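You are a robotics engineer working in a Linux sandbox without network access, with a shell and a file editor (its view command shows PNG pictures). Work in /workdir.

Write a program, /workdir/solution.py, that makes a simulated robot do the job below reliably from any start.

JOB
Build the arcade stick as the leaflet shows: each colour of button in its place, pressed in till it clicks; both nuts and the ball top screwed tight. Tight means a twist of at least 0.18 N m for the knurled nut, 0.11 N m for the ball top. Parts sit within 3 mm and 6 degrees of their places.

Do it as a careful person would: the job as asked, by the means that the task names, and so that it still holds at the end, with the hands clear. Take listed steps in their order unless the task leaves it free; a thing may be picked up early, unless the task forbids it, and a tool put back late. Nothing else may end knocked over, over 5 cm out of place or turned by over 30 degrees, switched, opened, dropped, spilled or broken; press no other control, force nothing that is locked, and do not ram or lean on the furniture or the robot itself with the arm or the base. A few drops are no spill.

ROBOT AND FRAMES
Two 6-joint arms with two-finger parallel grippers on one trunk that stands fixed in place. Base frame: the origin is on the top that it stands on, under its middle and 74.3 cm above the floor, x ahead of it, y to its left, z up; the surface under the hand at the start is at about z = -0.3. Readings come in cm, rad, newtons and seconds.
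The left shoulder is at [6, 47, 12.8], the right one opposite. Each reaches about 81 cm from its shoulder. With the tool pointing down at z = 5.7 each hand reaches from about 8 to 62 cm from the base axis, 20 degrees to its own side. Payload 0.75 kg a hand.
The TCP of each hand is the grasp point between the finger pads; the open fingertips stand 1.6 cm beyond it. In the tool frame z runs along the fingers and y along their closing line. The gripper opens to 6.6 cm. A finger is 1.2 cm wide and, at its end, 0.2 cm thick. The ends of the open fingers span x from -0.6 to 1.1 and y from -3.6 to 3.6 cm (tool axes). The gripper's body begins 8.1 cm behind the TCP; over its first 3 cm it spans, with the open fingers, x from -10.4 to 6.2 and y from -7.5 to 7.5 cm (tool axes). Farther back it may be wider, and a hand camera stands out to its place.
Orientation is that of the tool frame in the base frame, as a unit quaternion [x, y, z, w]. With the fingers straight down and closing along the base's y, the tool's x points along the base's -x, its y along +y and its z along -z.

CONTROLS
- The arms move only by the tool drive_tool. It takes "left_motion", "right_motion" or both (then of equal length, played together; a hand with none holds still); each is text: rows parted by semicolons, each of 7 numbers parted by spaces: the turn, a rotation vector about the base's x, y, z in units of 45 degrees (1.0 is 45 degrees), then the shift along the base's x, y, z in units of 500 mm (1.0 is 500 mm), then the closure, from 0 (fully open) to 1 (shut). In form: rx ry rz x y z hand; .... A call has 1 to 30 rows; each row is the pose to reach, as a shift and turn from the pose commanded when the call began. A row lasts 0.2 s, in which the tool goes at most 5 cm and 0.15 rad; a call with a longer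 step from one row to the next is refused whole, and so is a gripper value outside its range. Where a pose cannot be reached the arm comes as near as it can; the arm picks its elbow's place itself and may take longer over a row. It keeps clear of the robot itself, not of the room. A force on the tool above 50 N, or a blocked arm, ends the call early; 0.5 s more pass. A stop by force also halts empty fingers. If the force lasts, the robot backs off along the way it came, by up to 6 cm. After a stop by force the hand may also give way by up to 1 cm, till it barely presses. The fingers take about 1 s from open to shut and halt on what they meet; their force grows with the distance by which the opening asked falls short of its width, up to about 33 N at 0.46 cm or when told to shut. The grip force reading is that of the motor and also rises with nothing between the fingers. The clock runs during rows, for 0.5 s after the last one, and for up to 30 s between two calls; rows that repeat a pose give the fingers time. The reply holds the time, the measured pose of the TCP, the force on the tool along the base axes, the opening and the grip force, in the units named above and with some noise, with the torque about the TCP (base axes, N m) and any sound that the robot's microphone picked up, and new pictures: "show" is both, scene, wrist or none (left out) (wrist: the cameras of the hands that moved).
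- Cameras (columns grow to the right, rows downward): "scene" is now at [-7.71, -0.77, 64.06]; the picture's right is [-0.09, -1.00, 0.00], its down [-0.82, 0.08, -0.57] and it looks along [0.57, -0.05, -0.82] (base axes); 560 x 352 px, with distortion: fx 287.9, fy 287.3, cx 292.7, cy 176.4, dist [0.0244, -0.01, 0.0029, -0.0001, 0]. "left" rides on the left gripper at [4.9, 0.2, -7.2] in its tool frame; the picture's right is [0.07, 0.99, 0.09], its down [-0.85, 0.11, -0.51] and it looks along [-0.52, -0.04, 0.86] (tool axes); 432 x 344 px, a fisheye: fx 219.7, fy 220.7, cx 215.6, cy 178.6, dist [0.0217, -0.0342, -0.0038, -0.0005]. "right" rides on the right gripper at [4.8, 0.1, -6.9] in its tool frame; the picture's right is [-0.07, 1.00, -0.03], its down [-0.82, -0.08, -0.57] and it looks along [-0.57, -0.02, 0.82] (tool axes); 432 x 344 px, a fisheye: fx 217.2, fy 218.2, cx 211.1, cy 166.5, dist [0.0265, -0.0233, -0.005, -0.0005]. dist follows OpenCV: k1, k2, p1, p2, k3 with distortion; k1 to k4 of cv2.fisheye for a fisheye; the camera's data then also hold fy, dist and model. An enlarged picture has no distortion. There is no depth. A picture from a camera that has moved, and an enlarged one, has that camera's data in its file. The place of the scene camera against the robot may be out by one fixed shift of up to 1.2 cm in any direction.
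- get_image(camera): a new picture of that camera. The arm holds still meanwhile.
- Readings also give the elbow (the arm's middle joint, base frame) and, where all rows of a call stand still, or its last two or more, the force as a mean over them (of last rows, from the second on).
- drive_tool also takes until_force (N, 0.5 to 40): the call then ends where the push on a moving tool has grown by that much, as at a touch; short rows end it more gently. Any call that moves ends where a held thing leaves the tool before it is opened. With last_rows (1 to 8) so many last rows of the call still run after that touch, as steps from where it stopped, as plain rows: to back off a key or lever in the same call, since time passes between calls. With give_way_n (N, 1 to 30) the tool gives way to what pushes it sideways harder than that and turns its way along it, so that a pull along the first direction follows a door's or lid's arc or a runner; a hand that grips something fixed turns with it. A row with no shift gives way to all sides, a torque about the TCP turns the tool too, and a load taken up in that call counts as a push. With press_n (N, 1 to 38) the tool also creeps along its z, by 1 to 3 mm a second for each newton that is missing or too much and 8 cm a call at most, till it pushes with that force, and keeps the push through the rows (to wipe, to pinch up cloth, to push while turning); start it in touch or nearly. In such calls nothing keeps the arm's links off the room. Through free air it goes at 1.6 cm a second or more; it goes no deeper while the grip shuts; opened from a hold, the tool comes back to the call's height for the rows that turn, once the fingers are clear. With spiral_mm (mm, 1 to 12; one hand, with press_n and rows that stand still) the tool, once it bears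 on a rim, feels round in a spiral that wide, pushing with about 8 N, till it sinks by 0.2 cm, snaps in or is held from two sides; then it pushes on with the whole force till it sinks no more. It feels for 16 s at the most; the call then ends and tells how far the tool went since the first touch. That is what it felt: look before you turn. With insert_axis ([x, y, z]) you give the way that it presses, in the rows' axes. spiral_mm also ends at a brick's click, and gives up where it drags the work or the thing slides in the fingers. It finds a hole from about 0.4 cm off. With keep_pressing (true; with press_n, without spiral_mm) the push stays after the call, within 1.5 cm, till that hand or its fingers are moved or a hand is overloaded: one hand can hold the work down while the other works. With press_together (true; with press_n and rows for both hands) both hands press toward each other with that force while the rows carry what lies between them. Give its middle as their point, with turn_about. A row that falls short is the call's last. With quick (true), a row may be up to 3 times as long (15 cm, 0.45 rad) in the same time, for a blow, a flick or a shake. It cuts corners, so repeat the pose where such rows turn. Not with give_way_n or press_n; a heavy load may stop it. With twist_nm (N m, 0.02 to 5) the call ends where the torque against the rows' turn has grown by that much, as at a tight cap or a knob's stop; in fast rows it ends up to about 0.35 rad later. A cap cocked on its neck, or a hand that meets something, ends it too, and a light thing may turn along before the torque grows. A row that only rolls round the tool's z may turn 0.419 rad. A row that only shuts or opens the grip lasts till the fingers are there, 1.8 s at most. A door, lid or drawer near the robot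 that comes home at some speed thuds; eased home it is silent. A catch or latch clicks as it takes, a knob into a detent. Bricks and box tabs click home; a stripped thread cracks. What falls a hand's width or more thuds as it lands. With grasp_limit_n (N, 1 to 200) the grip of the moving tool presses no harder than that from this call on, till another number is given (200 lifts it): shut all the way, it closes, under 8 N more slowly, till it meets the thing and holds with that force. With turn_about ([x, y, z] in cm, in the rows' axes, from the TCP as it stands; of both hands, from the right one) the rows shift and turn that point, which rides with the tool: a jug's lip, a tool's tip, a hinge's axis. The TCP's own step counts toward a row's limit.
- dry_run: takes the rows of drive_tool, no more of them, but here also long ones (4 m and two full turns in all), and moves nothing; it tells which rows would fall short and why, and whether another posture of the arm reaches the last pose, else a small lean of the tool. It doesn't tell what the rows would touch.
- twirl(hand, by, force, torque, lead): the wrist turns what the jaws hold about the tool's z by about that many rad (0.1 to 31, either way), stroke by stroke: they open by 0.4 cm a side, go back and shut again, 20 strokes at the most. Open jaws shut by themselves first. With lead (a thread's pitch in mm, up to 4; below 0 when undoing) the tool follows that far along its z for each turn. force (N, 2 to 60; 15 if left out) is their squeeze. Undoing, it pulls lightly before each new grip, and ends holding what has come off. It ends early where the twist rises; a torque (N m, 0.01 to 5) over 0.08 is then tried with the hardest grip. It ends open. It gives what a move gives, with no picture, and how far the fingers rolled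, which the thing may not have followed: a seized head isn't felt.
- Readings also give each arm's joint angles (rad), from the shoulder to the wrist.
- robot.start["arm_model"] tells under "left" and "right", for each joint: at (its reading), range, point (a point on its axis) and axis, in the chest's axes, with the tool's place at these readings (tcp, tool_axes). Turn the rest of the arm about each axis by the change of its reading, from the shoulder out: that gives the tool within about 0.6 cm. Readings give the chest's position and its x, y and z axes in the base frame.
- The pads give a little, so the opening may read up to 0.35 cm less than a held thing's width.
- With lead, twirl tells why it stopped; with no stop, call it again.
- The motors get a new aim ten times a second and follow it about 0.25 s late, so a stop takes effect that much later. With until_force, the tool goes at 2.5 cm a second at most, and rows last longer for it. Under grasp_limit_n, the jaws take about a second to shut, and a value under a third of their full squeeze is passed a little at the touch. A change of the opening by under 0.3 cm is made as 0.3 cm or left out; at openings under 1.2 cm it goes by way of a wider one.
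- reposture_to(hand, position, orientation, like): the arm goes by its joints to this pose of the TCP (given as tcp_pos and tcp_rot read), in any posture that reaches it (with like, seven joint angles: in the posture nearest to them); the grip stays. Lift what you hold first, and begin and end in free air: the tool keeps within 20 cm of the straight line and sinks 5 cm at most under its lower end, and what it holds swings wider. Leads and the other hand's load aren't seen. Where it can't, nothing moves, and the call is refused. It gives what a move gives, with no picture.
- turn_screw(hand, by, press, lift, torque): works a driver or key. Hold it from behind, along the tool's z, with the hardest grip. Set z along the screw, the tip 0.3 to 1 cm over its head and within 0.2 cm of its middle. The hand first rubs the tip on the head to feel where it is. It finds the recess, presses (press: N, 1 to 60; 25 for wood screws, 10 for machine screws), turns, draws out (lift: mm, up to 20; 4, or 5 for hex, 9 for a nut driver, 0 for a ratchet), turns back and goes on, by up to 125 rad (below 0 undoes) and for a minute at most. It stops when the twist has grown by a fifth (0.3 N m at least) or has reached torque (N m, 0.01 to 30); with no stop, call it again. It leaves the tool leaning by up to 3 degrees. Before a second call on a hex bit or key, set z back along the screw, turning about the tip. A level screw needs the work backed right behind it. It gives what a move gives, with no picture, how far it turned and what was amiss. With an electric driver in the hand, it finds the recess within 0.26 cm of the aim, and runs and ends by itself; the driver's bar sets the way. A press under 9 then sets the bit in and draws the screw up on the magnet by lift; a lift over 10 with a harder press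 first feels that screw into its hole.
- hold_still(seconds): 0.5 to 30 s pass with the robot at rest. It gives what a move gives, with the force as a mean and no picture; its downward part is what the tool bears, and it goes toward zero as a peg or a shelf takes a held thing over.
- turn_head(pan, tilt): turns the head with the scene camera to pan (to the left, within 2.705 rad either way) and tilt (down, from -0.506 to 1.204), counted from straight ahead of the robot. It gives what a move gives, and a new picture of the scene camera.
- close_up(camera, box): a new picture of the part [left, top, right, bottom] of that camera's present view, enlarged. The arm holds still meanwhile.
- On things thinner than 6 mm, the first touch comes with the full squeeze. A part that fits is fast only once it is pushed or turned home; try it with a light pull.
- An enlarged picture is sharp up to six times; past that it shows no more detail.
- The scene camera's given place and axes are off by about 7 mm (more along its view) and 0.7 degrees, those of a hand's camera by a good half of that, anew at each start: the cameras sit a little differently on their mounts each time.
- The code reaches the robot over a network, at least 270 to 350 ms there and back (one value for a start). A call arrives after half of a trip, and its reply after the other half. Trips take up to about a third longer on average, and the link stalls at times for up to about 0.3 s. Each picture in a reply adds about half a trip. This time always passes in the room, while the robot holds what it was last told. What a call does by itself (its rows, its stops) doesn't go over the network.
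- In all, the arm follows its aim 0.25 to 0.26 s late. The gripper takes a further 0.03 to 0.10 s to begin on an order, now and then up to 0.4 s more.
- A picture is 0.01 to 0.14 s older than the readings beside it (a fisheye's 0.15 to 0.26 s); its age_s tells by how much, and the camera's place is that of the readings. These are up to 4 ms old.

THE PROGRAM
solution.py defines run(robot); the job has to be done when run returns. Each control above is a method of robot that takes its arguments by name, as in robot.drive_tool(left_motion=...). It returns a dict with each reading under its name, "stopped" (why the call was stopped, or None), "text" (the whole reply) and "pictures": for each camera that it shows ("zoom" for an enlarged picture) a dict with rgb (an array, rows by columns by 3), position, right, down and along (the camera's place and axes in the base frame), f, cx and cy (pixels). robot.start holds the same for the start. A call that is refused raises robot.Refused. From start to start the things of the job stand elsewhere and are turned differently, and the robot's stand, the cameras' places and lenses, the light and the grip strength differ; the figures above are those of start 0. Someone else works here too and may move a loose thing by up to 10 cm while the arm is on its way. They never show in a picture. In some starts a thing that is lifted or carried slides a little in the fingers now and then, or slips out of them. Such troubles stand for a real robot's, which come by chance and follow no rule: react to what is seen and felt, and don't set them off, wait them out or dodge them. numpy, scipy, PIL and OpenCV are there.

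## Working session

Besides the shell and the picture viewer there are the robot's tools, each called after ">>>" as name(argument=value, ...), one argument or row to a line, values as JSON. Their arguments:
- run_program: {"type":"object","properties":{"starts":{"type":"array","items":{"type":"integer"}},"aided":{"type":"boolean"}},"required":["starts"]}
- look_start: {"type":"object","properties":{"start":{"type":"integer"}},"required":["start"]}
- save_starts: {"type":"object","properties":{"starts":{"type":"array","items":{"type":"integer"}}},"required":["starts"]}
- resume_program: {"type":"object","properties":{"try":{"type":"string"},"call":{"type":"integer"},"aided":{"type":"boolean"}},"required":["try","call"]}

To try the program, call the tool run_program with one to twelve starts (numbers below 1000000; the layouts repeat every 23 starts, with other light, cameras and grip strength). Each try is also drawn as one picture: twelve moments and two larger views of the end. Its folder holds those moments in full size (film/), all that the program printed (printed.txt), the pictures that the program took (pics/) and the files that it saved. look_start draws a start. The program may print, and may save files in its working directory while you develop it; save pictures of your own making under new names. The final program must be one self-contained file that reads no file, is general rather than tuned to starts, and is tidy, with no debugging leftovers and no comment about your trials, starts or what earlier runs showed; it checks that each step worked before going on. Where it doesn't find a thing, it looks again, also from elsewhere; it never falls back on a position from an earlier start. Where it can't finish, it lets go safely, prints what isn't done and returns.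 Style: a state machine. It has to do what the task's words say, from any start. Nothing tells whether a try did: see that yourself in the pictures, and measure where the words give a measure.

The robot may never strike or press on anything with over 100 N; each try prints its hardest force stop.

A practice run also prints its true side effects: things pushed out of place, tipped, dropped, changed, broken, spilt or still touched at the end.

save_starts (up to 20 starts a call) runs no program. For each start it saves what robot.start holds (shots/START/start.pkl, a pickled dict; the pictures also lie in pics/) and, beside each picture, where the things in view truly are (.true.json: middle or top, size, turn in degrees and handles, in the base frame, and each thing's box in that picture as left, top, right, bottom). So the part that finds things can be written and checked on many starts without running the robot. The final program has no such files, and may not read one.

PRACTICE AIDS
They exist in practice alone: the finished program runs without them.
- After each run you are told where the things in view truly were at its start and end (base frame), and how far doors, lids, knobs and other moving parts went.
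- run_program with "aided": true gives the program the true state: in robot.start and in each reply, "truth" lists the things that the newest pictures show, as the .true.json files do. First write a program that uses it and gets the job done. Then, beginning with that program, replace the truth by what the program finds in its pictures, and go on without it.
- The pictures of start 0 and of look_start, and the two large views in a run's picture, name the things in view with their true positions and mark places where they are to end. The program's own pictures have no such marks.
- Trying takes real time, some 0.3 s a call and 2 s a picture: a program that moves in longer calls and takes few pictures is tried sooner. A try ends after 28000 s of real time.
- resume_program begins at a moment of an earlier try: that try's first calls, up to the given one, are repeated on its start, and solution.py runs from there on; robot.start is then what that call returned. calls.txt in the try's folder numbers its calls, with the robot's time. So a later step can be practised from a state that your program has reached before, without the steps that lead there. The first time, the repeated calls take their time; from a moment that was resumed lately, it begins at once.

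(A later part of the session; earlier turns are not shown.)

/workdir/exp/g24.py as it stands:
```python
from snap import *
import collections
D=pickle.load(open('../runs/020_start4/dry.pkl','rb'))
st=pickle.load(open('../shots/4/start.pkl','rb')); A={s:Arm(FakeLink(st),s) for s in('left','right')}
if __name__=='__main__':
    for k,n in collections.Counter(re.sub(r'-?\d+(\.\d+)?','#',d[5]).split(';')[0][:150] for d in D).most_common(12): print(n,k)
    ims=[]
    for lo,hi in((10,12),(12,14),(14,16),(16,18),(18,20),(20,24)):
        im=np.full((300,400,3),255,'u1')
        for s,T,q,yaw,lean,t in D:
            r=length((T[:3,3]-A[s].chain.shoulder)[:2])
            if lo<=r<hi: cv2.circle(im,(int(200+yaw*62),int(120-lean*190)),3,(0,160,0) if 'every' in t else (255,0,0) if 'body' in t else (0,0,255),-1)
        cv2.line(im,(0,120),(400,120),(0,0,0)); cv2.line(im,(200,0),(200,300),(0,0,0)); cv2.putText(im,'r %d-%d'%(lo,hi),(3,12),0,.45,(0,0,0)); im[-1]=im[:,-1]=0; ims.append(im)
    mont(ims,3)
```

```bash
cd /workdir && cat src/62_handling.py src/70_job.py
```

```text
# --------------------------------------------------------------------------
# Handling one part, from the table to its seat
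# --------------------------------------------------------------------------

DIP = 0.006
SEATING_TWIST = 0.16
TWIST_MARGIN = 0.11  # the wrist's friction and noise show in the reading
MOST_TURN = 70.0
PRESS_FORCES = (12.0, 22.0, 29.0, 35.0)


class Handling:
    """Carries out a plan. While the part is held, grip is its pose in the tool's frame."""

    def __init__(self, bench, plan):
        self.bench, self.plan = bench, plan
        self.arm, self.part, self.step, self.kind = plan.arm, plan.part, plan.step, plan.part.kind
        self.width = self.kind.width * bench.scale
        self.grip = None

    @property
    def holding(self):
        return self.grip is not None and self.arm.closure == 1 and self.arm.opening > 0.4 * self.width

    @property
    def held(self):
        return self.arm.tool @ self.grip

    def approach(self):
        """Hovers over the part and looks at it. Tells whether it still lies as planned."""
        arm, part, plan = self.arm, self.part, self.plan
        arm.open_to(FULL_OPENING)
        travel(arm, shifted(plan.source @ plan.hold, Z * hover_lift(part, self.bench.scale)), self.bench.obstacles())
        seen = self.bench.sight_part(arm.look(part.middle, 0.65), part, plan.source)
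        if seen is None:
            self.bench.loose.remove(part)
            return False
        moved = step_between(plan.source, seen.frame)
        part.frame = plan.source = seen.frame
        return length(moved[:2]) < 1.2 and abs(moved[5]) < 0.25

    def take(self):
        arm, part, plan = self.arm, self.part, self.plan
        goal = plan.source @ plan.hold
        goal = shifted(goal, Z * max(self.bench.table + 0.05 - lowest_tip(goal), 0))
        clear = carry(plan.source, Z * part.shape.height)[2] + 0.4 - lowest_tip(goal)
        opening = min(self.width + 1.4, FULL_OPENING)
        arm.open_to(opening)
        settle(arm, shifted(goal, Z * clear), min(0.25, (opening - self.width) / 4), 0.3)
        settle(arm, goal, 0.15, 0.1 if part.shape.height < 1.6 else 0.2, tries=4)
        self.grip = inverse(arm.tool) @ plan.source
        self.grip[1, 3] = 0.0
        arm.grip(0)
        if abs(arm.opening + 0.15 - self.width) > 0.4:
            self.grip = None
            raise Setback(f"the fingers did not close on the {self.kind.name}")
        self.bench.loose.remove(part)
        rise(arm, goal[2, 3] + hover_lift(part, self.bench.scale))
        self.sight_held(arm.look(carry(self.held, Z), 0.6), trust=0)

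    def sight_held(self, view, trust=0.15):
        """Finds how the part sits in the fingers; trust is the start that the known grip has over a new one."""
        if not self.holding:
            raise Setback(f"the {self.kind.name} has left the fingers")
        shape, twist = self.part.shape, 0.01 if self.kind.period else 1e-4
        kept = refine(view, shape, self.held, (0.01, 0.01, 0.01, 0.002, 0.002, twist / 5), reaches=(2, 2))
        fit = track(view, shape, self.held, (0.2, 0.1, 0.15, 0.015, 0.02, twist), 0.6, level=False)
        if fit.support < kept.support + trust * (1 - kept.support) / 0.4:
            fit = kept
        self.grip = inverse(self.arm.tool) @ fit.frame
        return fit

    def sight(self):
        """Finds the part and the case in one picture, so that the camera's errors cancel out."""
        view = self.arm.look(carry(self.arm.tool, [-0.5, 0, 2.5]), 0.72)
        self.sight_held(view)
        self.bench.sight_case(view, [(self.part.shape, self.held)])

    def carry_to(self, goal):
        hull = carry(self.grip, np.vstack([piece.hull()[::4] for piece in self.part.shape.solids]))
        travel(self.arm, goal, self.bench.obstacles(), np.c_[hull, np.zeros(len(hull))])

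    def seat(self, height):
        """The pose that the part is to have when its foot is at a height over the panel."""
        seat = self.bench.seat(self.step, height)
        yaw = yaw_of(inverse(seat) @ self.plan.target)
        return nudged(seat, (0, 0, 0, 0, 0, yaw - wrap(yaw, self.kind.period) if self.kind.period else yaw))

    def tool_at(self, height):
        return self.seat(height) @ inverse(self.grip)

    def offset(self):
        """What the part lacks to stand over its seat (x, y, yaw), and the height of its foot."""
        held = self.held
        height = (inverse(self.seat(0)) @ held)[2, 3] / self.bench.scale
        seat = self.seat(height)
        yaw = yaw_of(inverse(held) @ seat) if self.kind.period else 0.0
        return np.r_[(seat - held)[:2, 3], yaw], height

    def insert(self):
        """Brings the part down into its seat as far as the fingers allow."""
        arm, step = self.arm, self.step
        self.carry_to(self.tool_at(step.entry + HOVER))
        self.sight()
        if step.entry not in step.ledges:
            settle(arm, self.tool_at(step.entry + 0.4), 0.15, 0.3)
        for ledge in step.ledges:
            if self.offset()[1] > ledge + 0.7:
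                settle(arm, self.tool_at(ledge + 0.4), 0.2, 0.2, tries=3)
                self.sight()
            if self.kind is GATE:
                self.centre_over(ledge, tries=20)
                return
            self.centre_over(ledge, tries=4)
            self.feel_past(ledge)
        if self.kind in TWISTS:
            self.catch_thread()
        else:
            arm.move(self.tool_at(lowest_held(step)), 0.6, touching=True)

    def centre_over(self, ledge, tries):
        """Brings the part to rest right over its seat, with its foot all but down at a ledge."""
        for attempt in range(tries):
            miss, height = self.offset()
            centred = length(miss * [1, 1, self.part.shape.core]) < 0.04 + 0.002 * attempt
            if height < ledge + (0.12 if centred else -0.12):
                return
            self.arm.sink(self.held[:3, 3], miss, DIP * np.clip((height - ledge - 0.08) / 0.3, 0, 1), touching=False)

    def feel_past(self, ledge):
        """Lets the part sink past a ledge, and sways it while it rests there."""
        stalls = 0
        while stalls < 7:
            miss, height = self.offset()
            if height < ledge - 0.4:
                return
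            self.arm.sink(self.held[:3, 3], miss, DIP * min(1 + 0.3 * stalls, 2), 0.05 * stalls * (stalls > 1))
            stalls = stalls + 1 if self.offset()[1] > height - 0.08 else 0
        raise Setback(f"the {self.kind.name} catches on its way in")

    def catch_thread(self):
        """Lets the part sink onto its thread, and turns it till it holds."""
        for _ in range(5):
            height = self.offset()[1]
            self.arm.sink(self.held[:3, 3], np.zeros(3), 1.3 * DIP)
            if self.offset()[1] > height - 0.08:
                break
        self.arm.roll(min(1.5, self.arm.joints[ROLL] + 2.9), 0.2, bearing_on=True)

    def let_go(self, height):
        """Opens the fingers, and lifts the TCP to a height."""
        self.arm.grip(self.width + 0.8)
        self.grip = None
        rise(self.arm, height)

    def leave_seat(self):
        self.let_go(self.tool_at(self.step.entry + HOVER)[2, 3])

    def set_down(self):
        """Stands the part on the table."""
        goal = self.plan.target @ inverse(self.grip)
        goal = shifted(goal, Z * max(self.bench.table - lowest_tip(goal), 0))
        self.carry_to(shifted(goal, 2 * Z))
        settle(self.arm, shifted(goal, 0.5 * Z), 0.4, 0.2)
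        self.arm.move(shifted(goal, -0.15 * Z), 0.3, touching=True)
        held = self.held
        self.part.frame = upright([*held[:2, 3], self.bench.table], yaw_of(held))
        self.bench.loose.append(self.part)
        self.let_go(goal[2, 3] + hover_lift(self.part, self.bench.scale))

    def press(self):
        """Presses the button with the shut fingers, harder and harder, and tells whether it clicked."""
        arm, clicks = self.arm, self.arm.link.clicks
        tip = np.array([0.22 - 0.5 * np.clip(arm.tool[2, 0] / 0.08, -1, 1), 0.0, FINGERTIP])
        cap = carry(self.seat(self.step.home + 0.2), Z * self.part.shape.height)
        touch = pose(cap - arm.tool[:3, :3] @ tip, arm.tool)
        arm.grip(0)
        settle(arm, shifted(touch, 0.4 * Z), 0.2, 0.2)
        arm.move(shifted(touch, -0.2 * Z), 0.3, touching=True)
        for force in PRESS_FORCES:
            if arm.link.clicks == clicks:
                arm.push(carry(arm.tool, tip), force)
        rise(arm, touch[2, 3] + 2.0)
        return arm.link.clicks > clicks

    def check(self):
        """How far over its home the part stands, or None if it is not at its seat."""
        self.arm.grip(FULL_OPENING)
        view = self.arm.look(self.seat(self.step.home)[:3, 3], 0.72)
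        self.bench.sight_case(view)
        seat = self.seat(self.step.home)
        spread = (0.08, 0.08, 0.3, 0.02, 0.02, 0.02 if self.kind.period else 1e-4)
        fit = max((refine(view, self.part.shape, shifted(seat, Z * height), spread)
                   for height in np.arange(-0.2, self.step.entry - self.step.home + 0.3, 0.2)),
                  key=lambda fit: fit.support)
        return step_between(seat, fit.frame)[2] if fit.support > 0.45 else None


class Screwing:
    """Turns a part that stands on its thread down and tight."""

    def __init__(self, bench, arm, step):
        self.bench, self.arm, self.step = bench, arm, step
        self.width = step.kind.width * bench.scale
        self.stroke, self.start, self.lift = plan_turning(bench, arm, step)
        self.wanted = TWISTS[step.kind] + TWIST_MARGIN

    def run(self):
        """Tells whether the part got tight."""
        arm, over = self.arm, shifted(self.start, Z * self.lift)
        arm.open_to(self.width + 1.0)
        travel(arm, over, self.bench.obstacles())
        known = self.bench.seat(self.step)
        self.bench.sight_case(arm.look(known[:3, 3], 0.72))
        self.start = shifted(self.start, (self.bench.seat(self.step) - known)[:3, 3])
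        seated, twist = False, 0.0
        for _ in range(int(MOST_TURN / self.stroke)):
            self.take_hold()
            if seated:
                twist = self.tighten()
                seated = twist > SEATING_TWIST
            else:
                seated = self.spin()
            self.feel_middle()
            arm.grip(self.width + 0.8)
            if twist >= self.wanted:
                break
            arm.roll(arm.posture[ROLL] - self.stroke / 2, 0.4)
        rise(arm, over[2, 3])
        return twist >= self.wanted

    def take_hold(self):
        settle(self.arm, self.start, 0.13, 0.2, tries=4)
        self.arm.grip(0)
        if abs(self.arm.opening + 0.15 - self.width) > 0.4:
            raise Setback(f"the fingers did not close on the {self.step}")
        self.feel_middle()

    def feel_middle(self):
        """Learns from the fingers where the part's axis lies along their closing line."""
        across = self.arm.tool[:3, 1] * [1, 1, 0]
        self.start = shifted(self.start, across * (carry(self.arm.tool - self.start, Z) @ across))

    def spin(self):
        """Makes one stroke, and tells whether the part came down on its seat."""
        try:
            self.arm.roll(self.stroke, 0.3, twist_nm=SEATING_TWIST)
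        except Stopped:
            return True
        return False

    def tighten(self):
        """Turns on in small steps, and returns the greatest twist that the part held out against."""
        twists = [0.0, 0.0]
        for _ in range(10):
            self.arm.roll(0.06, 0.03)
            twists.append(self.arm.twist)
            if min(twists[-2:]) >= self.wanted:
                break
        return max(map(min, twists, twists[1:]))


def lowest_tip(tool):
    return carry(tool, Fingers.BODY[:2])[:, 2].min()
# --------------------------------------------------------------------------
# The state machine
# --------------------------------------------------------------------------

# Where a hand looks at the case from: back from it, aside, height and roll.
CALIBRATION_VIEWS = ((20, 0, 24, 0), (6, -9, 21, 1.5), (9, 0, 14, 0), (6, 9, 21, -1.5), (14, 0, 31, 0), (27, 0, 16, 0))
TILES = [np.array([x, y, 0.0]) for y in (-48, -24, 0, 24, 48) for x in (8, 32, 56)]
PANEL_LEVEL = 4.8
MOST_SETBACKS = 6


class State(enum.Enum):
    FIND_CASE = "find_case"
    READ_LEAFLET = "read_leaflet"
    CALIBRATE = "calibrate"
    SURVEY = "survey"
    CHOOSE = "choose"
    SEARCH = "search"
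    GRASP = "grasp"
    SET_DOWN = "set_down"
    INSERT = "insert"
    SCREW = "screw"
    CHECK = "check"
    PRESS = "press"
    RECOVER = "recover"
    FINISH = "finish"


class Job:
    """Each state has the method that its value names, which returns the next state."""

    def __init__(self, robot):
        self.link = Link(robot)
        self.arms = [Arm(self.link, side) for side in ("left", "right")]
        self.head = Head(self.link)
        self.bench = self.first_sight = self.leaflet = self.handling = self.failed = None
        self.steps = None
        self.last_seen = None
        self.setbacks = self.searches = 0
        self.fastened = False

    def run(self):
        state = State.FIND_CASE
        while state is not None:
            try:
                state = getattr(self, state.value)()
            except Setback as setback:
                print(f"{state.name}: {setback}")
                self.setbacks += 1
                if state is not State.RECOVER:
                    self.failed = state
                state = State.RECOVER if self.setbacks <= MOST_SETBACKS else State.FINISH

    def park_all(self, but=None):
        for arm in self.arms:
            if arm is not but:
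                park(arm, self.bench.obstacles() if self.bench else [])

    def find_case(self):
        self.park_all()
        pan = (0.0, 0.4, -0.4)[self.setbacks % 3]
        guess, scale = guess_case(self.head.turn(pan, 1.03), PANEL_LEVEL)
        view = self.head.look(carry(guess, CASE_BODY.scaled(1.15 * scale).pieces[0].hull()))
        fit = search_case(view, PANEL.scaled(scale), guess, 2.0)
        if fit.support < 0.4:
            raise Setback("the case is not to be seen")
        seen = inverse(view.pose) @ fit.frame
        self.first_sight = view, pose(seen[:3, 3] / scale, seen)
        farther = (PANEL_LEVEL - view.eye[2]) / (fit.frame[2, 3] - view.eye[2])
        case = upright(view.eye + (fit.frame[:3, 3] - view.eye) * farther, yaw_of(fit.frame))
        self.bench = Bench(self.arms, case, scale * farther)
        return State.READ_LEAFLET

    def read_leaflet(self):
        case = [(self.bench.body, self.bench.case)]
        for pan, tilt in ((0.0, 0.8), (0.55, 0.8), (-0.55, 0.8), (0.0, 0.5)):
            whole = self.head.turn(pan, tilt)
            cover_all(whole, case)
            for outline in blue_patches(whole, 60)[:4]:
                view = self.head.zoom(outline, 1.6)
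                cover_all(view, case)
                paints, corners = read_drawing(view) or (None, None)
                if paints is None:
                    continue
                sheet, misfit = locate_sheet(view, corners, self.bench.table)
                if misfit < 5:
                    self.steps, self.leaflet = steps_for(paints), (view, corners)
                    self.bench.fixtures.append(sheet)
                    return State.CALIBRATE
        raise Setback("the leaflet is not to be seen")

    def calibrate(self):
        calibration = Calibration(self.arms, self.bench.case, self.bench.scale)
        obstacles = self.bench.obstacles() + [(TABLE_TOP, pose(8 * Z))]
        for arm in self.arms:
            self.park_all(but=arm)
            calibration.sight_fingers(arm)
            sightings = 0
            for place in CALIBRATION_VIEWS:
                target = carry(calibration.case, 3 * X)
                tool = viewpoint(arm, target, *place, obstacles)
                if tool is not None:
                    posture = arm.chain.reach(tool)
                    arm.follow(arm.swing(arm.posture, posture) + [posture] * 2)
                    sightings += calibration.sight_case(arm, arm.look(target, 0.6))
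            if sightings < 3:
                raise Setback(f"the {arm.side} hand does not see the case")
        view, seen = self.first_sight
        self.head.correct(view, calibration.case @ inverse(pose(seen[:3, 3] * calibration.scale, seen)))
        self.bench = Bench(self.arms, calibration.case, calibration.scale)
        view, corners = self.leaflet
        self.bench.fixtures.append(locate_sheet(self.head.place(view), corners, self.bench.table)[0])
        return State.SURVEY

    def look_over(self, tiles):
        """Looks at squares of the table with the head, and then closely at what is new in them."""
        bench = self.bench
        self.park_all()
        for tile in tiles:
            view = self.head.look(tile + grid((-16, 19), (-17, 17), (bench.table,), 0)[:, :3])
            for part in bench.find(view, tile + grid((-8, 0, 8), (-8, 0, 8), (0,), 0)[:, :3], 4.5):
                if not bench.knows(part):
                    half = part.shape.radius + 3
                    view = self.head.look(part.middle + grid((-half, half), (-half, half), (-2, 4), 0)[:, :3])
                    bench.note(bench.find(view, [part.spot], 1.5))

    def look_behind_case(self):
        """Looks with the hands at the strip of table that the case hides from the head."""
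        bench = self.bench
        for spot in carry(bench.case, Prism((20, 13.5), 0, 0, corner=4).scaled(bench.scale).ring(0)[::20]):
            spot[2] = bench.table
            if unit((spot - bench.case[:3, 3])[:2]) @ unit((bench.case[:3, 3] - self.head.whole.eye)[:2]) < -0.1:
                continue
            arm = min(self.arms, key=lambda arm: length(spot - arm.chain.shoulder))
            tool = viewpoint(arm, spot, 2, 0, 18, 0, bench.obstacles())
            if tool is not None and not self.candidates():
                self.park_all(but=arm)
                arm.open_to(FULL_OPENING)
                travel(arm, tool, bench.obstacles())
                bench.note(bench.find(arm.look(spot, 0.55), spot + grid((-4, 4), (-4, 4), (0,), 0)[:, :3], 4.5))

    def survey(self):
        self.look_over(TILES)
        self.setbacks = 0
        return State.CHOOSE

    def candidates(self):
        return [part for part in self.bench.loose if (part.kind, part.paint) == (self.steps[0].kind, self.steps[0].paint)]

    def choose(self):
        if not self.steps:
            return State.FINISH
        step, parts = self.steps[0], self.candidates()
        if not parts:
            return State.SEARCH
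        wanted = sum((other.kind, other.paint) == (step.kind, step.paint) for other in self.steps)
        parts = sorted(parts, key=lambda part: -part.merit)[:wanted]
        plan = cheapest(plan_fitting(self.bench, self.arms, part, step) for part in parts) \
            or cheapest(plan_hand_over(self.bench, self.arms, part, step) for part in parts)
        if plan is None:
            raise Setback(f"no hand can bring the {step} to its place")
        self.handling = Handling(self.bench, plan)
        return State.GRASP

    def search(self):
        """Looks for a missing part, each time more widely."""
        self.searches += 1
        if self.last_seen is not None:
            self.look_over([self.last_seen * [1, 1, 0]])
            self.last_seen, self.searches = None, self.searches - 1
        elif self.searches == 1:
            self.look_behind_case()
        elif self.searches == 2:
            self.look_over(TILES)
        else:
            print(f"The {self.steps[0]} is not to be found.")
            return State.FINISH
        return State.CHOOSE

    def grasp(self):
        handling = self.handling
        self.park_all(but=handling.arm)
        if not handling.approach():
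            self.last_seen = handling.part.spot
            raise Setback(f"the {self.steps[0]} is not where it was")
        handling.take()
        return State.INSERT if handling.step else State.SET_DOWN

    def set_down(self):
        self.handling.set_down()
        return State.CHOOSE

    def insert(self):
        clicks = self.link.clicks
        self.handling.insert()
        self.handling.leave_seat()
        self.bench.fitted.append(self.steps[0])
        self.fastened = self.handling.kind in BUTTONS and self.link.clicks > clicks
        return State.CHECK

    def check(self):
        height = self.handling.check()
        if self.handling.kind in BUTTONS and not self.fastened:
            return State.PRESS
        if self.handling.kind in TWISTS and not self.fastened:
            return State.SCREW
        return self.step_done()

    def press(self):
        self.handling.press()
        self.fastened = True
        return State.CHECK

    def screw(self):
        screwing = max((Screwing(self.bench, arm, self.steps[0]) for arm in (self.handling.arm, *self.arms)),
                       key=lambda screwing: screwing.stroke)
        self.park_all(but=screwing.arm)
        self.handling.arm = screwing.arm
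        screwing.run()
        self.fastened = True
        return State.CHECK

    def step_done(self):
        self.steps.pop(0)
        self.setbacks = self.searches = 0
        return State.CHOOSE

    def recover(self):
        """Gets the hand clear after a setback, and decides where to take the work up again."""
        handling = self.handling
        if handling is None or self.failed in (State.CHOOSE, State.SEARCH):
            return self.failed
        if handling.holding:
            rise(handling.arm, handling.arm.tool[2, 3] + 2.5)
            return State.INSERT if handling.step else State.SET_DOWN
        handling.let_go(handling.arm.tool[2, 3] + 3.0)
        if self.failed in (State.CHECK, State.SCREW, State.PRESS):
            return State.CHECK
        return State.SEARCH if self.last_seen is not None and handling.part not in self.bench.loose else State.CHOOSE

    def finish(self):
        try:
            self.park_all()
        except Setback as setback:
            print(f"The hands stay where they are: {setback}")
        if self.steps is None:
            print("Not done: the whole build.")
        elif self.steps:
            print("Not done:", ", ".join(map(str, self.steps)))
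        else:
            print("The arcade stick is built.")


def run(robot):
    Job(robot).run()
```

```bash
cd /workdir && cat src/44_parts.py src/33_head.py exp/dev.py exp/trace.py; cat exp/S.py exp/W.py exp/L.sh | head -80
```

```text
# --------------------------------------------------------------------------
# Finding loose parts
# --------------------------------------------------------------------------

PAINTS = ("other", "plain", "black", "red", "orange", "yellow", "green", "blue")
# The range of each colour's hue, and its least saturation.
COLOURS = {"red": (-25, 13, 0.42), "orange": (13, 43, 0.48), "yellow": (43, 80, 0.34),
           "green": (95, 175, 0.28), "blue": (180, 222, 0.42)}


@dataclass(eq=False)
class Part:
    """A part of the kit, and where it was last seen."""

    kind: Kind
    paint: str
    shape: Shape
    frame: np.ndarray
    merit: float = 1.0

    @property
    def spot(self):
        return self.frame[:3, 3]

    @property
    def middle(self):
        return carry(self.frame, Z * self.shape.height / 2)


def paints_of(rgb, white):
    """The index in PAINTS for each pixel of an image, given how a plain surface looks in it."""
    hue, saturation, value = cv2.split(cv2.cvtColor((rgb / white).astype(np.float32), cv2.COLOR_RGB2HSV))
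    hue = wrap(hue - 120, 360) + 120
    paints = np.where(saturation < 0.24, PAINTS.index("plain"), 0).astype(np.uint8)
    paints[value < 0.42] = PAINTS.index("black")
    for name, (low, high, least) in COLOURS.items():
        paints[(hue > low) & (hue <= high) & (saturation > least) & (saturation * value > 0.13)] = PAINTS.index(name)
    return paints


def paint_map(view):
    """The paints of a picture that mostly shows the plain table."""
    smooth = cv2.GaussianBlur(view.rgb, (0, 0), 0.8)
    pixels = smooth[view.clear > 0] if view.clear.mean() > 0.05 else smooth.reshape(-1, 3)
    brightness = pixels.max(1)
    plain = (pixels.min(1) > 0.65 * brightness) & (brightness > 0.5 * np.percentile(brightness, 90))
    return paints_of(smooth, np.median(pixels[plain] if plain.any() else pixels, axis=0) + 1)


def paint_shares(view, paints, shape, frame):
    """The share of each paint within a shape's outline."""
    inside = np.zeros_like(paints)
    for piece in shape.solids:
        cv2.fillConvexPoly(inside, cv2.convexHull(np.rint(view.project(carry(frame, piece.hull()))).astype(np.int32)), 1)
    inside = cv2.erode(inside, np.ones((3, 3), np.uint8)) & view.clear
    counts = np.bincount(paints[inside > 0], minlength=len(PAINTS))
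    return dict(zip(PAINTS, counts / max(counts.sum(), 1)))


def lying_doubt(kind, aside, height):
    """The doubt about the pose of a part that stands on its foot."""
    return (aside, aside, height, 0.008, 0.008, 0.2 if kind.period else 1e-4)


def judge(view, paints, kind, shape, start):
    """The part that the picture shows near a pose, with a merit from 0 to 1."""
    fit = refine(view, shape, start, lying_doubt(kind, 1.0, 0.3), reaches=(6, 4, 3, 2, 2))
    shares = paint_shares(view, paints, shape, fit.frame)
    paint = max(kind.paints, key=shares.get)
    shown = view.shows(outline_in(view, shape, fit.frame)[1]).mean()
    return Part(kind, paint, shape, fit.frame, fit.support * min(1, shares[paint] / 0.7) ** 2 * min(1, shown / 0.6))


def find_parts(view, shapes, table, scale, spots, reach):
    """All that looks like a part within reach of these spots on the table."""
    paints, found = paint_map(view), []
    for spot in spots:
        pixel = view.project(spot + Z)
        half = (reach + 1.5) * view.pixels_per_cm(spot)
        (left, top), (right, bottom) = np.maximum([pixel - half, pixel + half], 0).astype(int)
        window = np.s_[top:bottom, left:right]
        clear = view.clear[window] > 0
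        if (view.edge_maps(1)[:EDGE_LAYERS, top:bottom, left:right].max(0)[clear] > 0.5).sum() < 12:
            continue
        present = np.bincount(paints[window][clear], minlength=len(PAINTS)) > view.pixels_per_cm(spot) ** 2
        for kind, shape in shapes.items():
            if not any(present[PAINTS.index(paint)] for paint in kind.paints):
                continue
            yaws = np.arange(0, kind.period, 0.65 / shape.radius) if kind.period else [0.0]
            anchor, starts = Z * shape.solids[0].top * 0.8, []
            for level, yaw in itertools.product(LEVELS.get(kind, (0.0,)), yaws):
                frame = upright([spot[0], spot[1], table + level * scale], yaw)
                starts += [(merit, slid(view, frame, anchor, shift, True))
                           for merit, shift in best_shifts(view, shape, frame, reach, 3, anywhere=True)]
            starts.sort(key=lambda start: -start[0])
            found += [judge(view, paints, kind, shape, start) for merit, start in starts[:3] if merit > 0.2]
    return [part for part in found if part.merit > 0.35]


def distinct(parts):
    """Of the parts that would take up the same room, the likeliest."""
    kept = []
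    for part in sorted(parts, key=lambda part: -part.merit):
        if all(length((part.spot - other.spot)[:2]) > 0.8 * (part.shape.core + other.shape.core) for other in kept):
            kept.append(part)
    return kept
class Head:
    """The head with the scene camera."""

    def __init__(self, link):
        self.link = link
        self.whole = View(link.readings["pictures"]["scene"])
        self.shift, self.twist = np.zeros(3), np.eye(3)

    def place(self, view):
        view.pose = pose(view.told[:3, 3] + self.shift, view.told[:3, :3] @ self.twist)
        return view

    def correct(self, view, true_pose):
        """Learns the camera's error from a picture whose true pose is known."""
        self.shift, self.twist = true_pose[:3, 3] - view.told[:3, 3], view.told[:3, :3].T @ true_pose[:3, :3]
        self.place(self.whole)

    def turn(self, pan, tilt):
        self.whole = self.place(View(self.link.call("turn_head", pan=pan, tilt=tilt)["pictures"]["scene"]))
        return self.whole

    def zoom(self, pixels, margin=1.0):
        """An enlarged picture that holds these pixels."""
        size = np.array([self.whole.width, self.whole.height])
        low, high = pixels.min(0), pixels.max(0)
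        return self.place(self.link.close_up("scene", (low + high) / 2,
                                             size * max(*((high - low) / size * margin), 1 / 7) / 2, size))

    def look(self, points):
        """An enlarged picture that holds these points; the head turns to them if it has to."""
        if not self.whole.shows(self.whole.project(points), margin=10).all():
            way = points.mean(0) - self.whole.eye
            self.turn(float(np.clip(math.atan2(way[1], way[0] + 15), -1.2, 1.2)),
                      float(np.clip(math.atan2(-way[2], length(way[:2])), 0.3, 1.2)))
        return self.zoom(self.whole.project(points))
# ---- development logging (appended only in test builds)
import pickle, time
np.set_printoptions(precision=2, suppress=True, linewidth=200)
_LOG=open('log.txt','w'); _REC=open('rec.pkl','wb'); _T0=time.time(); TAG=['']; NCALL=[0]; LINK=[None]
def log(*a):
    print('%4d %6.1f'%(NCALL[0],LINK[0].readings['time_s'] if LINK[0] else 0),*a,file=_LOG); _LOG.flush()
def rec(kind,**k):
    pickle.dump(dict(kind=kind,n=NCALL[0],tag=TAG[0],**k),_REC); _REC.flush()
_call=Link.call
def _logged_call(self,control,**arguments):
    LINK[0]=self
    r=_call(self,control,**arguments); NCALL[0]+=1
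    extra=[l for l in r['text'].split('\n') if l and not l.startswith(('left_','right_','chest','head','time_s','left joints','right joints')) and 'f, cx' not in l and not l.startswith('stops so far')]
    if extra: log('  >>',control,extra)
    rec('call',control=control,args={k:v for k,v in arguments.items() if 'motion' not in k},pics={c:{k:v for k,v in p.items() if k!='rgb'} for c,p in r['pictures'].items()},
        truth=r.get('truth') if r['pictures'] else None,st={k:v for k,v in self.readings.items() if k.startswith(('left_','right_','time'))})
    return r
Link.call=_logged_call
_follow=Arm.follow
def _logged_follow(self,path,*a,**o):
    q0=self.posture; s0=self.slack.copy(); r=_follow(self,path,*a,**o)
    rec('move',side=self.side,q0=q0,s0=s0,path=np.array(path),q1=self.posture,s1=self.slack.copy(),goal=self.chain.forward(path[-1]),got=self.tool)
    return r
Arm.follow=_logged_follow
_place=Arm.place
def _logged_place(self,view):
    v=_place(self,view); rec('view',side=self.side,pose=v.pose,tool=self.tool,opening=self.opening); return v
Arm.place=_logged_place

_hplace=Head.place
def _logged_hplace(self,view):
    v=_hplace(self,view); rec('sview',pose=v.pose); return v
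Head.place=_logged_hplace
# ---- development tracing of the state machine
import traceback
MM=np.array([10,10,10,57,57,57])
def fmt(v): return '['+' '.join('%.1f'%x for x in v)+']'
def wrapm(cls,name,fn):
    old=getattr(cls,name); setattr(cls,name,lambda self,*a,**k: fn(old,self,*a,**k))
JOB=[None]; TRUTH={}
def _state(name):
    def f(old,self):
        JOB[0]=self; LINK[0]=self.link; TAG[0]=name
        try: r=old(self)
        except Setback as e: log('SETBACK',name,e); raise
        b=self.bench
        if name in('survey','search'):
            log(name,len(b.loose),'; '.join('%s-%s %d (%d,%d)'%(p.kind.name[:4],p.paint[:3],100*p.merit,*p.spot[:2]) for p in b.loose))
        if name=='calibrate':
            log('calibrated scale %.3f table %.2f'%(b.scale,b.table),[s.paint[:3] for s in self.steps[:10]]); rec('cal',fix=np.eye(4),case=b.case,scale=b.scale)
            if 'PICK' in globals(): self.steps=[self.steps[i] for i in PICK]
        if name=='choose' and r is State.GRASP:
            p=self.handling.plan; log('STEP',self.steps[0],p.arm.side,'cost %.1f lean %.2f'%(p.cost,math.pi-tilt_of(p.hold)),'' if p.step else 'RELAY','r %.0f %.0f'%tuple(length((f[:3,3]-p.arm.chain.shoulder)[:2]) for f in(p.source,p.target)))
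        if name=='choose': snapshot(self)
        return r
    return f
def snapshot(j):
    b=j.bench
    rec('snap',case=b.case,scale=b.scale,table=b.table,sheet=(b.fixtures[-1][0].pieces[0].half[0]/22,b.fixtures[-1][1]),loose=[(p.kind.name,p.paint,p.frame,p.merit) for p in b.loose],
        steps=[(s.kind.name,s.paint,s.place) for s in j.steps],fitted=[(s.kind.name,s.paint,s.place) for s in b.fitted],head=(j.head.shift,j.head.twist),
        arms=[(a.offsets,a.mount_error,a.slack,a.closure) for a in j.arms])
for _s in State: wrapm(Job,_s.value,_state(_s.value))
def _sp(old,self,view,part,frame):
    r=old(self,view,part,frame); log('  hover',r and '%.2f %s'%(r.merit,fmt(step_between(frame,r.frame)*MM))); rec('fit',what='hover',name=part.kind.name,frame=r.frame if r else frame); return r
wrapm(Bench,'sight_part',_sp)
def _sh(old,self,view,**k):
    g=self.grip; r=old(self,view,**k); log('  held %.2f'%r.support,fmt(step_between(g,self.grip)*MM),'open %.2f/%.2f'%(self.arm.opening,self.width)); rec('fit',what='held',name=self.kind.name,frame=r.frame); return r
wrapm(Handling,'sight_held',_sh)
def _sc(old,self,view,*a,**k):
    c=self.case; r=old(self,view,*a,**k); log('  case %.2f %d'%(r.support,r.count),fmt(step_between(c,self.case)*MM)); rec('fit',what='case',name='case',frame=r.frame); return r
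wrapm(Bench,'sight_case',_sc)
def true_offset(h):
    T=h.arm.link.readings.get('truth') or []; c=[t for t in T if 'case' in t['name']]
    if not c or not h.step: return ''
    seat=h.seat(0)[:3,3]; me=[t for t in T if t['name'][-4:]==h.kind.name[-4:] or t['name'][:5]==h.kind.name[:5]]
    me=[t for t in me if length((t['centre']-seat)[:2])<2.5]
    return ' '.join('TRUE %s z %s tilt %s'%(fmt((np.array(t['centre'])-c[0]['centre']-(seat-h.bench.case[:3,3]))[:2]*10),t.get('foot_top_z'),t.get('tilt')) for t in me)
def off():
    h=JOB[0].handling
    if h is None or h.grip is None or h.step is None: return ''
    m,z=h.offset(); return 'miss %s z %.2f'%(fmt(m*[10,10,57]),z)
def _si(old,self): r=old(self); log('  sight',off(),true_offset(self)); return r
wrapm(Handling,'sight',_si)
def _sk(old,self,point,miss,dip,sway=0.0,touching=True): r=old(self,point,miss,dip,sway,touching); log('    %s %.0f'%('sink' if touching else 'trim',dip*1e3)+(' sway %.1f'%(sway*10) if sway else ''),off(),'F %.0f'%self.force[2]); return r
wrapm(Arm,'sink',_sk)
def _pu(old,self,point,force):
    t=self.tool; c=self.link.clicks; r=old(self,point,force); log('    push',force,fmt(self.force),fmt((self.tool-t)[:3,3]*10),'CLICK'*(self.link.clicks-c)); return r
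wrapm(Arm,'push',_pu)
def _ro(old,self,by,step,**k):
    q=self.joints; h=JOB[0].handling; st=''
    try: old(self,by,step,**k)
    except Stopped: st='STOP'; raise
    finally: log('    roll %.2f got %.3f'%(by,(q-self.joints)[5]),st,'M %.2f'%self.twist,'lead %.0f'%(-1e3*self.slack[5]),'at',fmt(((carry(self.tool,1.6*Z)-h.seat(0)[:3,3]))*10),'w %.2f g %.0f'%(self.opening,self._read('grip_force')))
wrapm(Arm,'roll',_ro)
def _ck(old,self): r=old(self); log('  CHECK',r if r is None else '%.2f'%r,'panel z %.2f'%self.bench.case[2,3],true_offset(self)); return r
wrapm(Handling,'check',_ck)
def _ls(old,self): log('  release',off()); return old(self)
wrapm(Handling,'leave_seat',_ls)
_settle=settle
def settle(arm,goal,*a,**k):
    n=NCALL[0]; r=_settle(arm,goal,*a,**k); log('    settle',NCALL[0]-n,fmt((arm.tool-goal)[:3,3]*10)); return r
def run(robot):
    rec('start0',start=dict(robot.start))
    try: Job(robot).run()
    except Exception: log('CRASH',traceback.format_exc()[-600:]); print('CRASH')
    log('real time %.0f'%(time.time()-_T0))
"""S.py runprefix: one-line-per-problem summary"""
import sys,glob,re
for d in sorted(glob.glob('/workdir/runs/%s_*'%sys.argv[1]),key=lambda d:int(d.split('start')[1])):
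    L=open(d+'/log.txt').read().split('\n'); out=[]; step=''; chk=[]
    for l in L:
        m=re.match(r' *(\d+) +([\d.]+) +(.*)',l)
        if not m: continue
        n,t,x=m.groups()
        if x.startswith('STEP'):
            step=re.sub(r' cost.*lean','',x[5:]).replace(' button','').replace('  ',' '); chk.append('-')
            if 'RELAY' in x: out.append(n+' RELAY')
        elif x.startswith('CHECK'): v=x.split()[1]; chk[-1]='N' if v=='None' else '%.0f'%(float(v)*10+.001)
        elif x.startswith(('SETBACK','CRASH')): out.append('%s [%s] %s'%(n,step,x[8:90]))
        elif x.startswith('>>') and not re.search(r"torque grew|dry_run|\['heard: (snap|click)[^']*'\]|close_up|turn_head",x): out.append(n+' '+x[14:110])
    print(d.split('/')[-1],'calls',n,'t',t,'chk',' '.join(chk).replace('-0','0'))
    for o in out[:int(sys.argv[2]) if len(sys.argv)>2 else 6]: print('    ',o)
"""W.py run [from to]: compact screwing log"""
import sys,re
a,b=(int(sys.argv[2]),int(sys.argv[3])) if len(sys.argv)>2 else (0,1e9); o=''
for l in open('/workdir/runs/%s/log.txt'%sys.argv[1]):
    m=re.match(r' *(\d+) +[\d.]+ +(.*)',l)
    if not m or not a<=int(m[1])<=b: continue
    x=m[2]; r=re.match(r'roll (\S+) got (\S+) (\w*) M (\S+) lead \S+ at (\[.*\]) w (\S+)',x); I=lambda s:'('+','.join('%d'%round(float(v)) for v in s[1:-1].split())+')'
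    if r:
        by=float(r[1]); o+=' B%s'%I(r[5]) if by<0 else ' %s'%r[4] if by<.1 else '\n%s F%.1f%s M%s %s w%s'%(m[1],float(r[2]),r[3],r[4],I(r[5]),r[6])
    elif x.startswith('settle'): o+=' s%s%s'%(x[7],I(x[9:]))
    elif x.startswith('case'): o+=' case'+I(x[x.index('['):])
    elif x.startswith(('STEP','SETB','CHECK')): o+='\n'+m[1]+' '+x[:60]
print(o)
#!/bin/bash
# L.sh run from to [exclude]: compact log between call numbers
sed -E 's/^ *([0-9]+) +[0-9.]+ +/\1 /; s/-0\.0([] ])/0\1/g; s/([[ ])0\.0([] ])/\10\2/g' /workdir/runs/$1/log.txt | awk -v a=$2 -v b=$3 '$1>=a && $1<=b' | grep -Ev "${4:-XXXX}" | cut -c1-${W:-200}
```

```bash
cd /workdir && cat exp/g27.py | head -60; cat exp/snap.py; cat exp/mkresume.py; sed -n 1,75p src/22_shapes.py
```

```text
from g24 import *
from scipy.optimize import minimize
def prep(sel,org):
    B=[d for d in D if sel(length((d[1][:3,3]-A[d[0]].chain.shoulder)[:2])) and 'joint' not in d[5]]
    T=np.array([np.diag([1,1 if d[0]=='right' else -1,1,1])@shifted(d[1],-org*A[d[0]].chain.shoulder*[1,1,0]) for d in B]); return B,T,np.array(['every' in d[5] for d in B])
def box(P,hx,hy,k,cx,cy,h):
    k=np.clip(k,0,min(hx,hy)); o=np.abs(P[...,:2]-[cx,cy])-[hx-k,hy-k]; a=np.linalg.norm(np.maximum(o,0),axis=-1)+np.minimum(o.max(-1),0)-k; b=P[...,2]-h
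    return np.hypot(np.maximum(a,0),np.maximum(b,0))+np.minimum(np.maximum(a,b),0)
def fit(T,ok,balls,X0):
    P=np.einsum('nij,mj->nmi',T[:,:3,:3],balls[:,:3])+T[:,None,:3,3]
    def gap(x): return (np.min([box(P,*b) for b in x.reshape(-1,6)],0)-balls[:,3]).min(1)
    best=min((least_squares(lambda x:np.sqrt(np.logaddexp(0,-gap(x)*np.where(ok,1,-1)/.15)+1e-9),np.array(x0,float),max_nfev=40) for x0 in X0),key=lambda r:r.cost); g=gap(best.x)
    print(best.x.round(1),'err',((g>0)!=ok).sum(),'false ok %.2f false bad %.2f'%(g[~ok].max(),g[ok].min())); return g
if __name__=='__main__':
  for op in(4.6,6.6):
    balls=np.vstack([HAND,np.c_[np.vstack(Fingers(op).both(Fingers.BODY)),np.zeros(24)]])
    B,T,ok=prep(lambda r:r<=22,1); fit(T,ok,balls,([11,10,5,0,0,8,7,7,5,0,0,18],[12,11,9,0,-1,4,9,9,8,0,0,15]))
    B,T,ok=prep(lambda r:r>24,0); fit(T,ok,balls,([7,7,6,0,0,5,3,3,2,-2,0,30],[6,6,6,0,0,10,3,3,2,0,0,18]))
from lib import *
class FakeLink:
    def __init__(s,st): s.readings=dict(st); s.clicks=0
def world(run,n=None,R=None):
    R=R or recs(run); S=[r for r in R if r['kind']=='snap' and (n is None or r['n']<=n)]
    st=[r for r in R if r['kind']=='start0'][0]['start']; link=FakeLink(st); arms=[Arm(link,s) for s in('left','right')]
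    if not S: return arms,None,None,R
    S=S[-1]
    for a,v in zip(arms,S['arms']): a.offsets,a.mount_error,a.slack,a.closure=v
    b=Bench(arms,S['case'],S['scale']); b.table=S['table']; b.fixtures.append((SHEET.scaled(S['sheet'][0]),S['sheet'][1]))
    K={k.name:k for k in KINDS}; b.loose=[Part(K[k],p,b.shapes[K[k]],f,m) for k,p,f,m in S['loose']]
    def step(k,p,place):
        s=[s for s in steps_for(['x']*10) if s.kind.name==k and s.place==place][0]; s.paint=p; return s
    b.fitted=[step(*s) for s in S['fitted']]
    return arms,b,[step(*s) for s in S['steps']],R
"""mkresume.py run call -> exp/resume.py (append last in the build)"""
import sys,pickle,base64,zlib,numpy as np
from lib import recs
run,n=sys.argv[1],int(sys.argv[2]); R=recs(run); S=[r for r in R if r['kind']=='snap' and r['n']==n][-1]
st=[r for r in R if r['kind']=='start0']
st=st[0]['start'] if st else pickle.load(open('/workdir/shots/%s/start.pkl'%run.split('start')[1],'rb'))
for p in st['pictures'].values(): p['rgb']=np.zeros_like(p['rgb'])
blob=base64.b64encode(zlib.compress(pickle.dumps((st,S)))).decode()
open('/workdir/exp/resume.py','w').write('''import base64,zlib
def restore(robot):
    st,S=pickle.loads(zlib.decompress(base64.b64decode(%r))); now=robot.start; robot.start=st; j=Job(robot); j.link.readings.update(now); LINK[0]=j.link; JOB[0]=j
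    for a,v in zip(j.arms,S['arms']): a.offsets,a.mount_error,a.slack,a.closure=v
    j.head.shift,j.head.twist=S['head']; b=j.bench=Bench(j.arms,S['case'],S['scale']); b.table=S['table']; b.fixtures.append((SHEET.scaled(S['sheet'][0]),S['sheet'][1]))
    K={k.name:k for k in KINDS}; b.loose=[Part(K[k],p,b.shapes[K[k]],f,m) for k,p,f,m in S['loose']]
    def step(k,p,place):
        s=[s for s in steps_for(['x']*10) if s.kind.name==k and s.place==place][0]; s.paint=p; return s
    j.steps=[step(*s) for s in S['steps']]
    b.fitted=[step(*s) for s in S['fitted']]
    j.head.turn(0,1.0); rec('start0',start=st); rec('cal',fix=np.eye(4),case=b.case,scale=b.scale)
    return j
def run(robot):
    try:
        j=restore(robot); j.find_case=lambda: State.CHOOSE
        experiment(j) if 'experiment' in globals() else j.run()
    except Exception: log('CRASH',traceback.format_exc()[-600:]); print('CRASH')
'''%blob)
# --------------------------------------------------------------------------
# Shapes: the edges that a thing shows to a camera
# --------------------------------------------------------------------------

EDGE_SPACING = 0.2


class Prism:
    """An upright prism on a rounded rectangle; a bore or a print only has its upper rim."""

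    def __init__(self, half, bottom, top, corner=None, at=(0.0, 0.0), solid=True, stripe=False):
        self.half = np.broadcast_to(np.array(half, float), 2)
        self.corner = self.half[0] if corner is None else corner
        self.bottom, self.top, self.at = bottom, top, np.array(at, float)
        self.solid, self.stripe = solid, stripe
        self.rim, self.along = self._outline()

    def _outline(self):
        core = self.half - self.corner
        arcs = []
        for quarter, signs in enumerate([(1, 1), (-1, 1), (-1, -1), (1, -1)]):
            angles = (quarter + np.linspace(0, 0.999, 16)) * math.pi / 2
            arcs.append(core * signs + self.corner * np.c_[np.cos(angles), np.sin(angles)])
        loop = np.vstack(arcs + [arcs[0][:1]])
        run = np.r_[0, np.cumsum(np.linalg.norm(np.diff(loop, axis=0), axis=1))]
        count = int(np.clip(run[-1] / EDGE_SPACING, 16, 200))
        stops = (np.arange(count) + 0.5) * run[-1] / count

        def at(distances):
            return np.c_[np.interp(distances, run, loop[:, 0]), np.interp(distances, run, loop[:, 1])]

        return at(stops) + self.at, unit(at(stops + 0.02) - at(stops - 0.02))

    def scaled(self, scale):
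        return Prism(self.half * scale, self.bottom * scale, self.top * scale, self.corner * scale,
                     self.at * scale, self.solid, self.stripe)

    def moved(self, shift):
        return Prism(self.half, self.bottom + shift[2], self.top + shift[2], self.corner,
                     self.at + shift[:2], self.solid, self.stripe)

    def ring(self, height):
        return np.c_[self.rim, np.full(len(self.rim), height)]

    def hull(self):
        return np.vstack([self.ring(self.bottom), self.ring(self.top)])

    def _flat_distance(self, points):
        over = np.abs(points[..., :2] - self.at) - (self.half - self.corner)
        return np.linalg.norm(np.maximum(over, 0), axis=-1) + np.minimum(over.max(-1), 0) - self.corner

    def distance(self, points):
        aside = self._flat_distance(points)
        above = np.maximum(points[..., 2] - self.top, self.bottom - points[..., 2])
        outside = np.hypot(np.maximum(aside, 0), np.maximum(above, 0))
        return outside + np.minimum(np.maximum(aside, above), 0)

    def edges(self, eye):
        """Points on the rims and on the upright outlines, with their directions."""
        along = np.c_[self.along, np.zeros(len(self.rim))]
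        if not self.solid:
            return self.ring(self.top), along
        points, directions = [self.hull()], [along, along]
        facing = np.cross(along, eye - self.ring(0))[:, 2]
        heights = np.arange(self.bottom + EDGE_SPACING, self.top - EDGE_SPACING / 2, EDGE_SPACING)
        for i in np.flatnonzero(facing * np.roll(facing, 1) < 0):
            share = facing[i] / (facing[i] - facing[i - 1])
            foot = self.rim[i] + share * (self.rim[i - 1] - self.rim[i])
            points.append(np.c_[np.tile(foot, (len(heights), 1)), heights])
            directions.append(np.tile(Z, (len(heights), 1)))
        return np.vstack(points), np.vstack(directions)

    def hides(self, points, eye):
        levels = np.array([[self.bottom], [self.top]]) - points[:, 2]
        enter, leave = np.clip(np.sort(levels / (eye[2] - points[:, 2] + 1e-9), axis=0), 0, 1)
```

```bash
cd /workdir/exp && cat g24.py | head -30; python3 g27.py; cat e12.py 2>/dev/null | head -50
```

```text
from snap import *
import collections
D=pickle.load(open('../runs/020_start4/dry.pkl','rb'))
st=pickle.load(open('../shots/4/start.pkl','rb')); A={s:Arm(FakeLink(st),s) for s in('left','right')}
if __name__=='__main__':
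    for k,n in collections.Counter(re.sub(r'-?\d+(\.\d+)?','#',d[5]).split(';')[0][:150] for d in D).most_common(12): print(n,k)
    ims=[]
    for lo,hi in((10,12),(12,14),(14,16),(16,18),(18,20),(20,24)):
        im=np.full((300,400,3),255,'u1')
        for s,T,q,yaw,lean,t in D:
            r=length((T[:3,3]-A[s].chain.shoulder)[:2])
            if lo<=r<hi: cv2.circle(im,(int(200+yaw*62),int(120-lean*190)),3,(0,160,0) if 'every' in t else (255,0,0) if 'body' in t else (0,0,255),-1)
        cv2.line(im,(0,120),(400,120),(0,0,0)); cv2.line(im,(200,0),(200,300),(0,0,0)); cv2.putText(im,'r %d-%d'%(lo,hi),(3,12),0,.45,(0,0,0)); im[-1]=im[:,-1]=0; ims.append(im)
    mont(ims,3)
[11.3 10.5  9.4 -0.1 -0.2  7.8 10.9  4.6  2.6 -3.5 -0.3 18.3] err 89 false ok 1.36 false bad -1.40
[ 4.7  5.6  6.   1.  -0.1  5.5  0.8  2.6 22.  -0.8  0.2 30. ] err 42 false ok 1.17 false bad -1.02
[11.6 10.1  9.6 -0.4 -0.2  7.7 13.2  4.4  3.5 -7.9 -0.7 37.4] err 69 false ok 1.08 false bad -0.93
[   4.1    5.3   15.1    1.     0.3    5.8    1.     2.2 -101.6   -1.     0.3   30. ] err 36 false ok 0.93 false bad -0.92
def run(robot):
    link=Link(robot); LINK[0]=link; arms=[Arm(link,s) for s in('left','right')]; rng=np.random.default_rng(1); out=[]
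    for a in arms: park(a,[]); a.grip(4.6)
    while len(out)<3000 and time.time()-_T0<2400:
        a=arms[len(out)%4>0]; sh=a.chain.shoulder*[1,1,0]
        if len(out)%3: b=rng.uniform(-2.2,2.2); p=sh+turn(Z*b)@X*rng.uniform(10,24)
        else: p=turn(Z*rng.uniform(-1.8,1.8))@X*rng.uniform(7,24); b=a.bearing(p)
        yaw=rng.uniform(-3,3) if rng.random()<.5 else rng.normal(0,.6); lean=rng.uniform(-.9,.6)
        T=pose(p+Z*rng.uniform(1.3,3),turn(Z*(b+yaw))@turn(-Y*lean)@DOWN); q=a.chain.reach(T)
        if q is None: continue
        H=shifted(T,Z*10+(unit(p-sh)*(28-length(p-sh)) if len(out)%3 else unit(p)*(27-length(p)))); h=a.chain.solve(H,q)
        if h is None: continue
        P=[a.chain.forward(x) for x in np.linspace(a.joints+a.slack,h,12)]+[blend(H,T,s) for s in np.linspace(0,1,9)[1:]]
        try: t=robot.dry_run(**{a.side+'_motion':motion_text(P,a.closure)})['text']
        except robot.Refused as e: t='REFUSED %s'%e
        out.append((a.side,T,q,yaw,lean,t))
        if len(out)%100==0: pickle.dump(out,open('dry.pkl','wb'))
    pickle.dump(out,open('dry.pkl','wb'))
```

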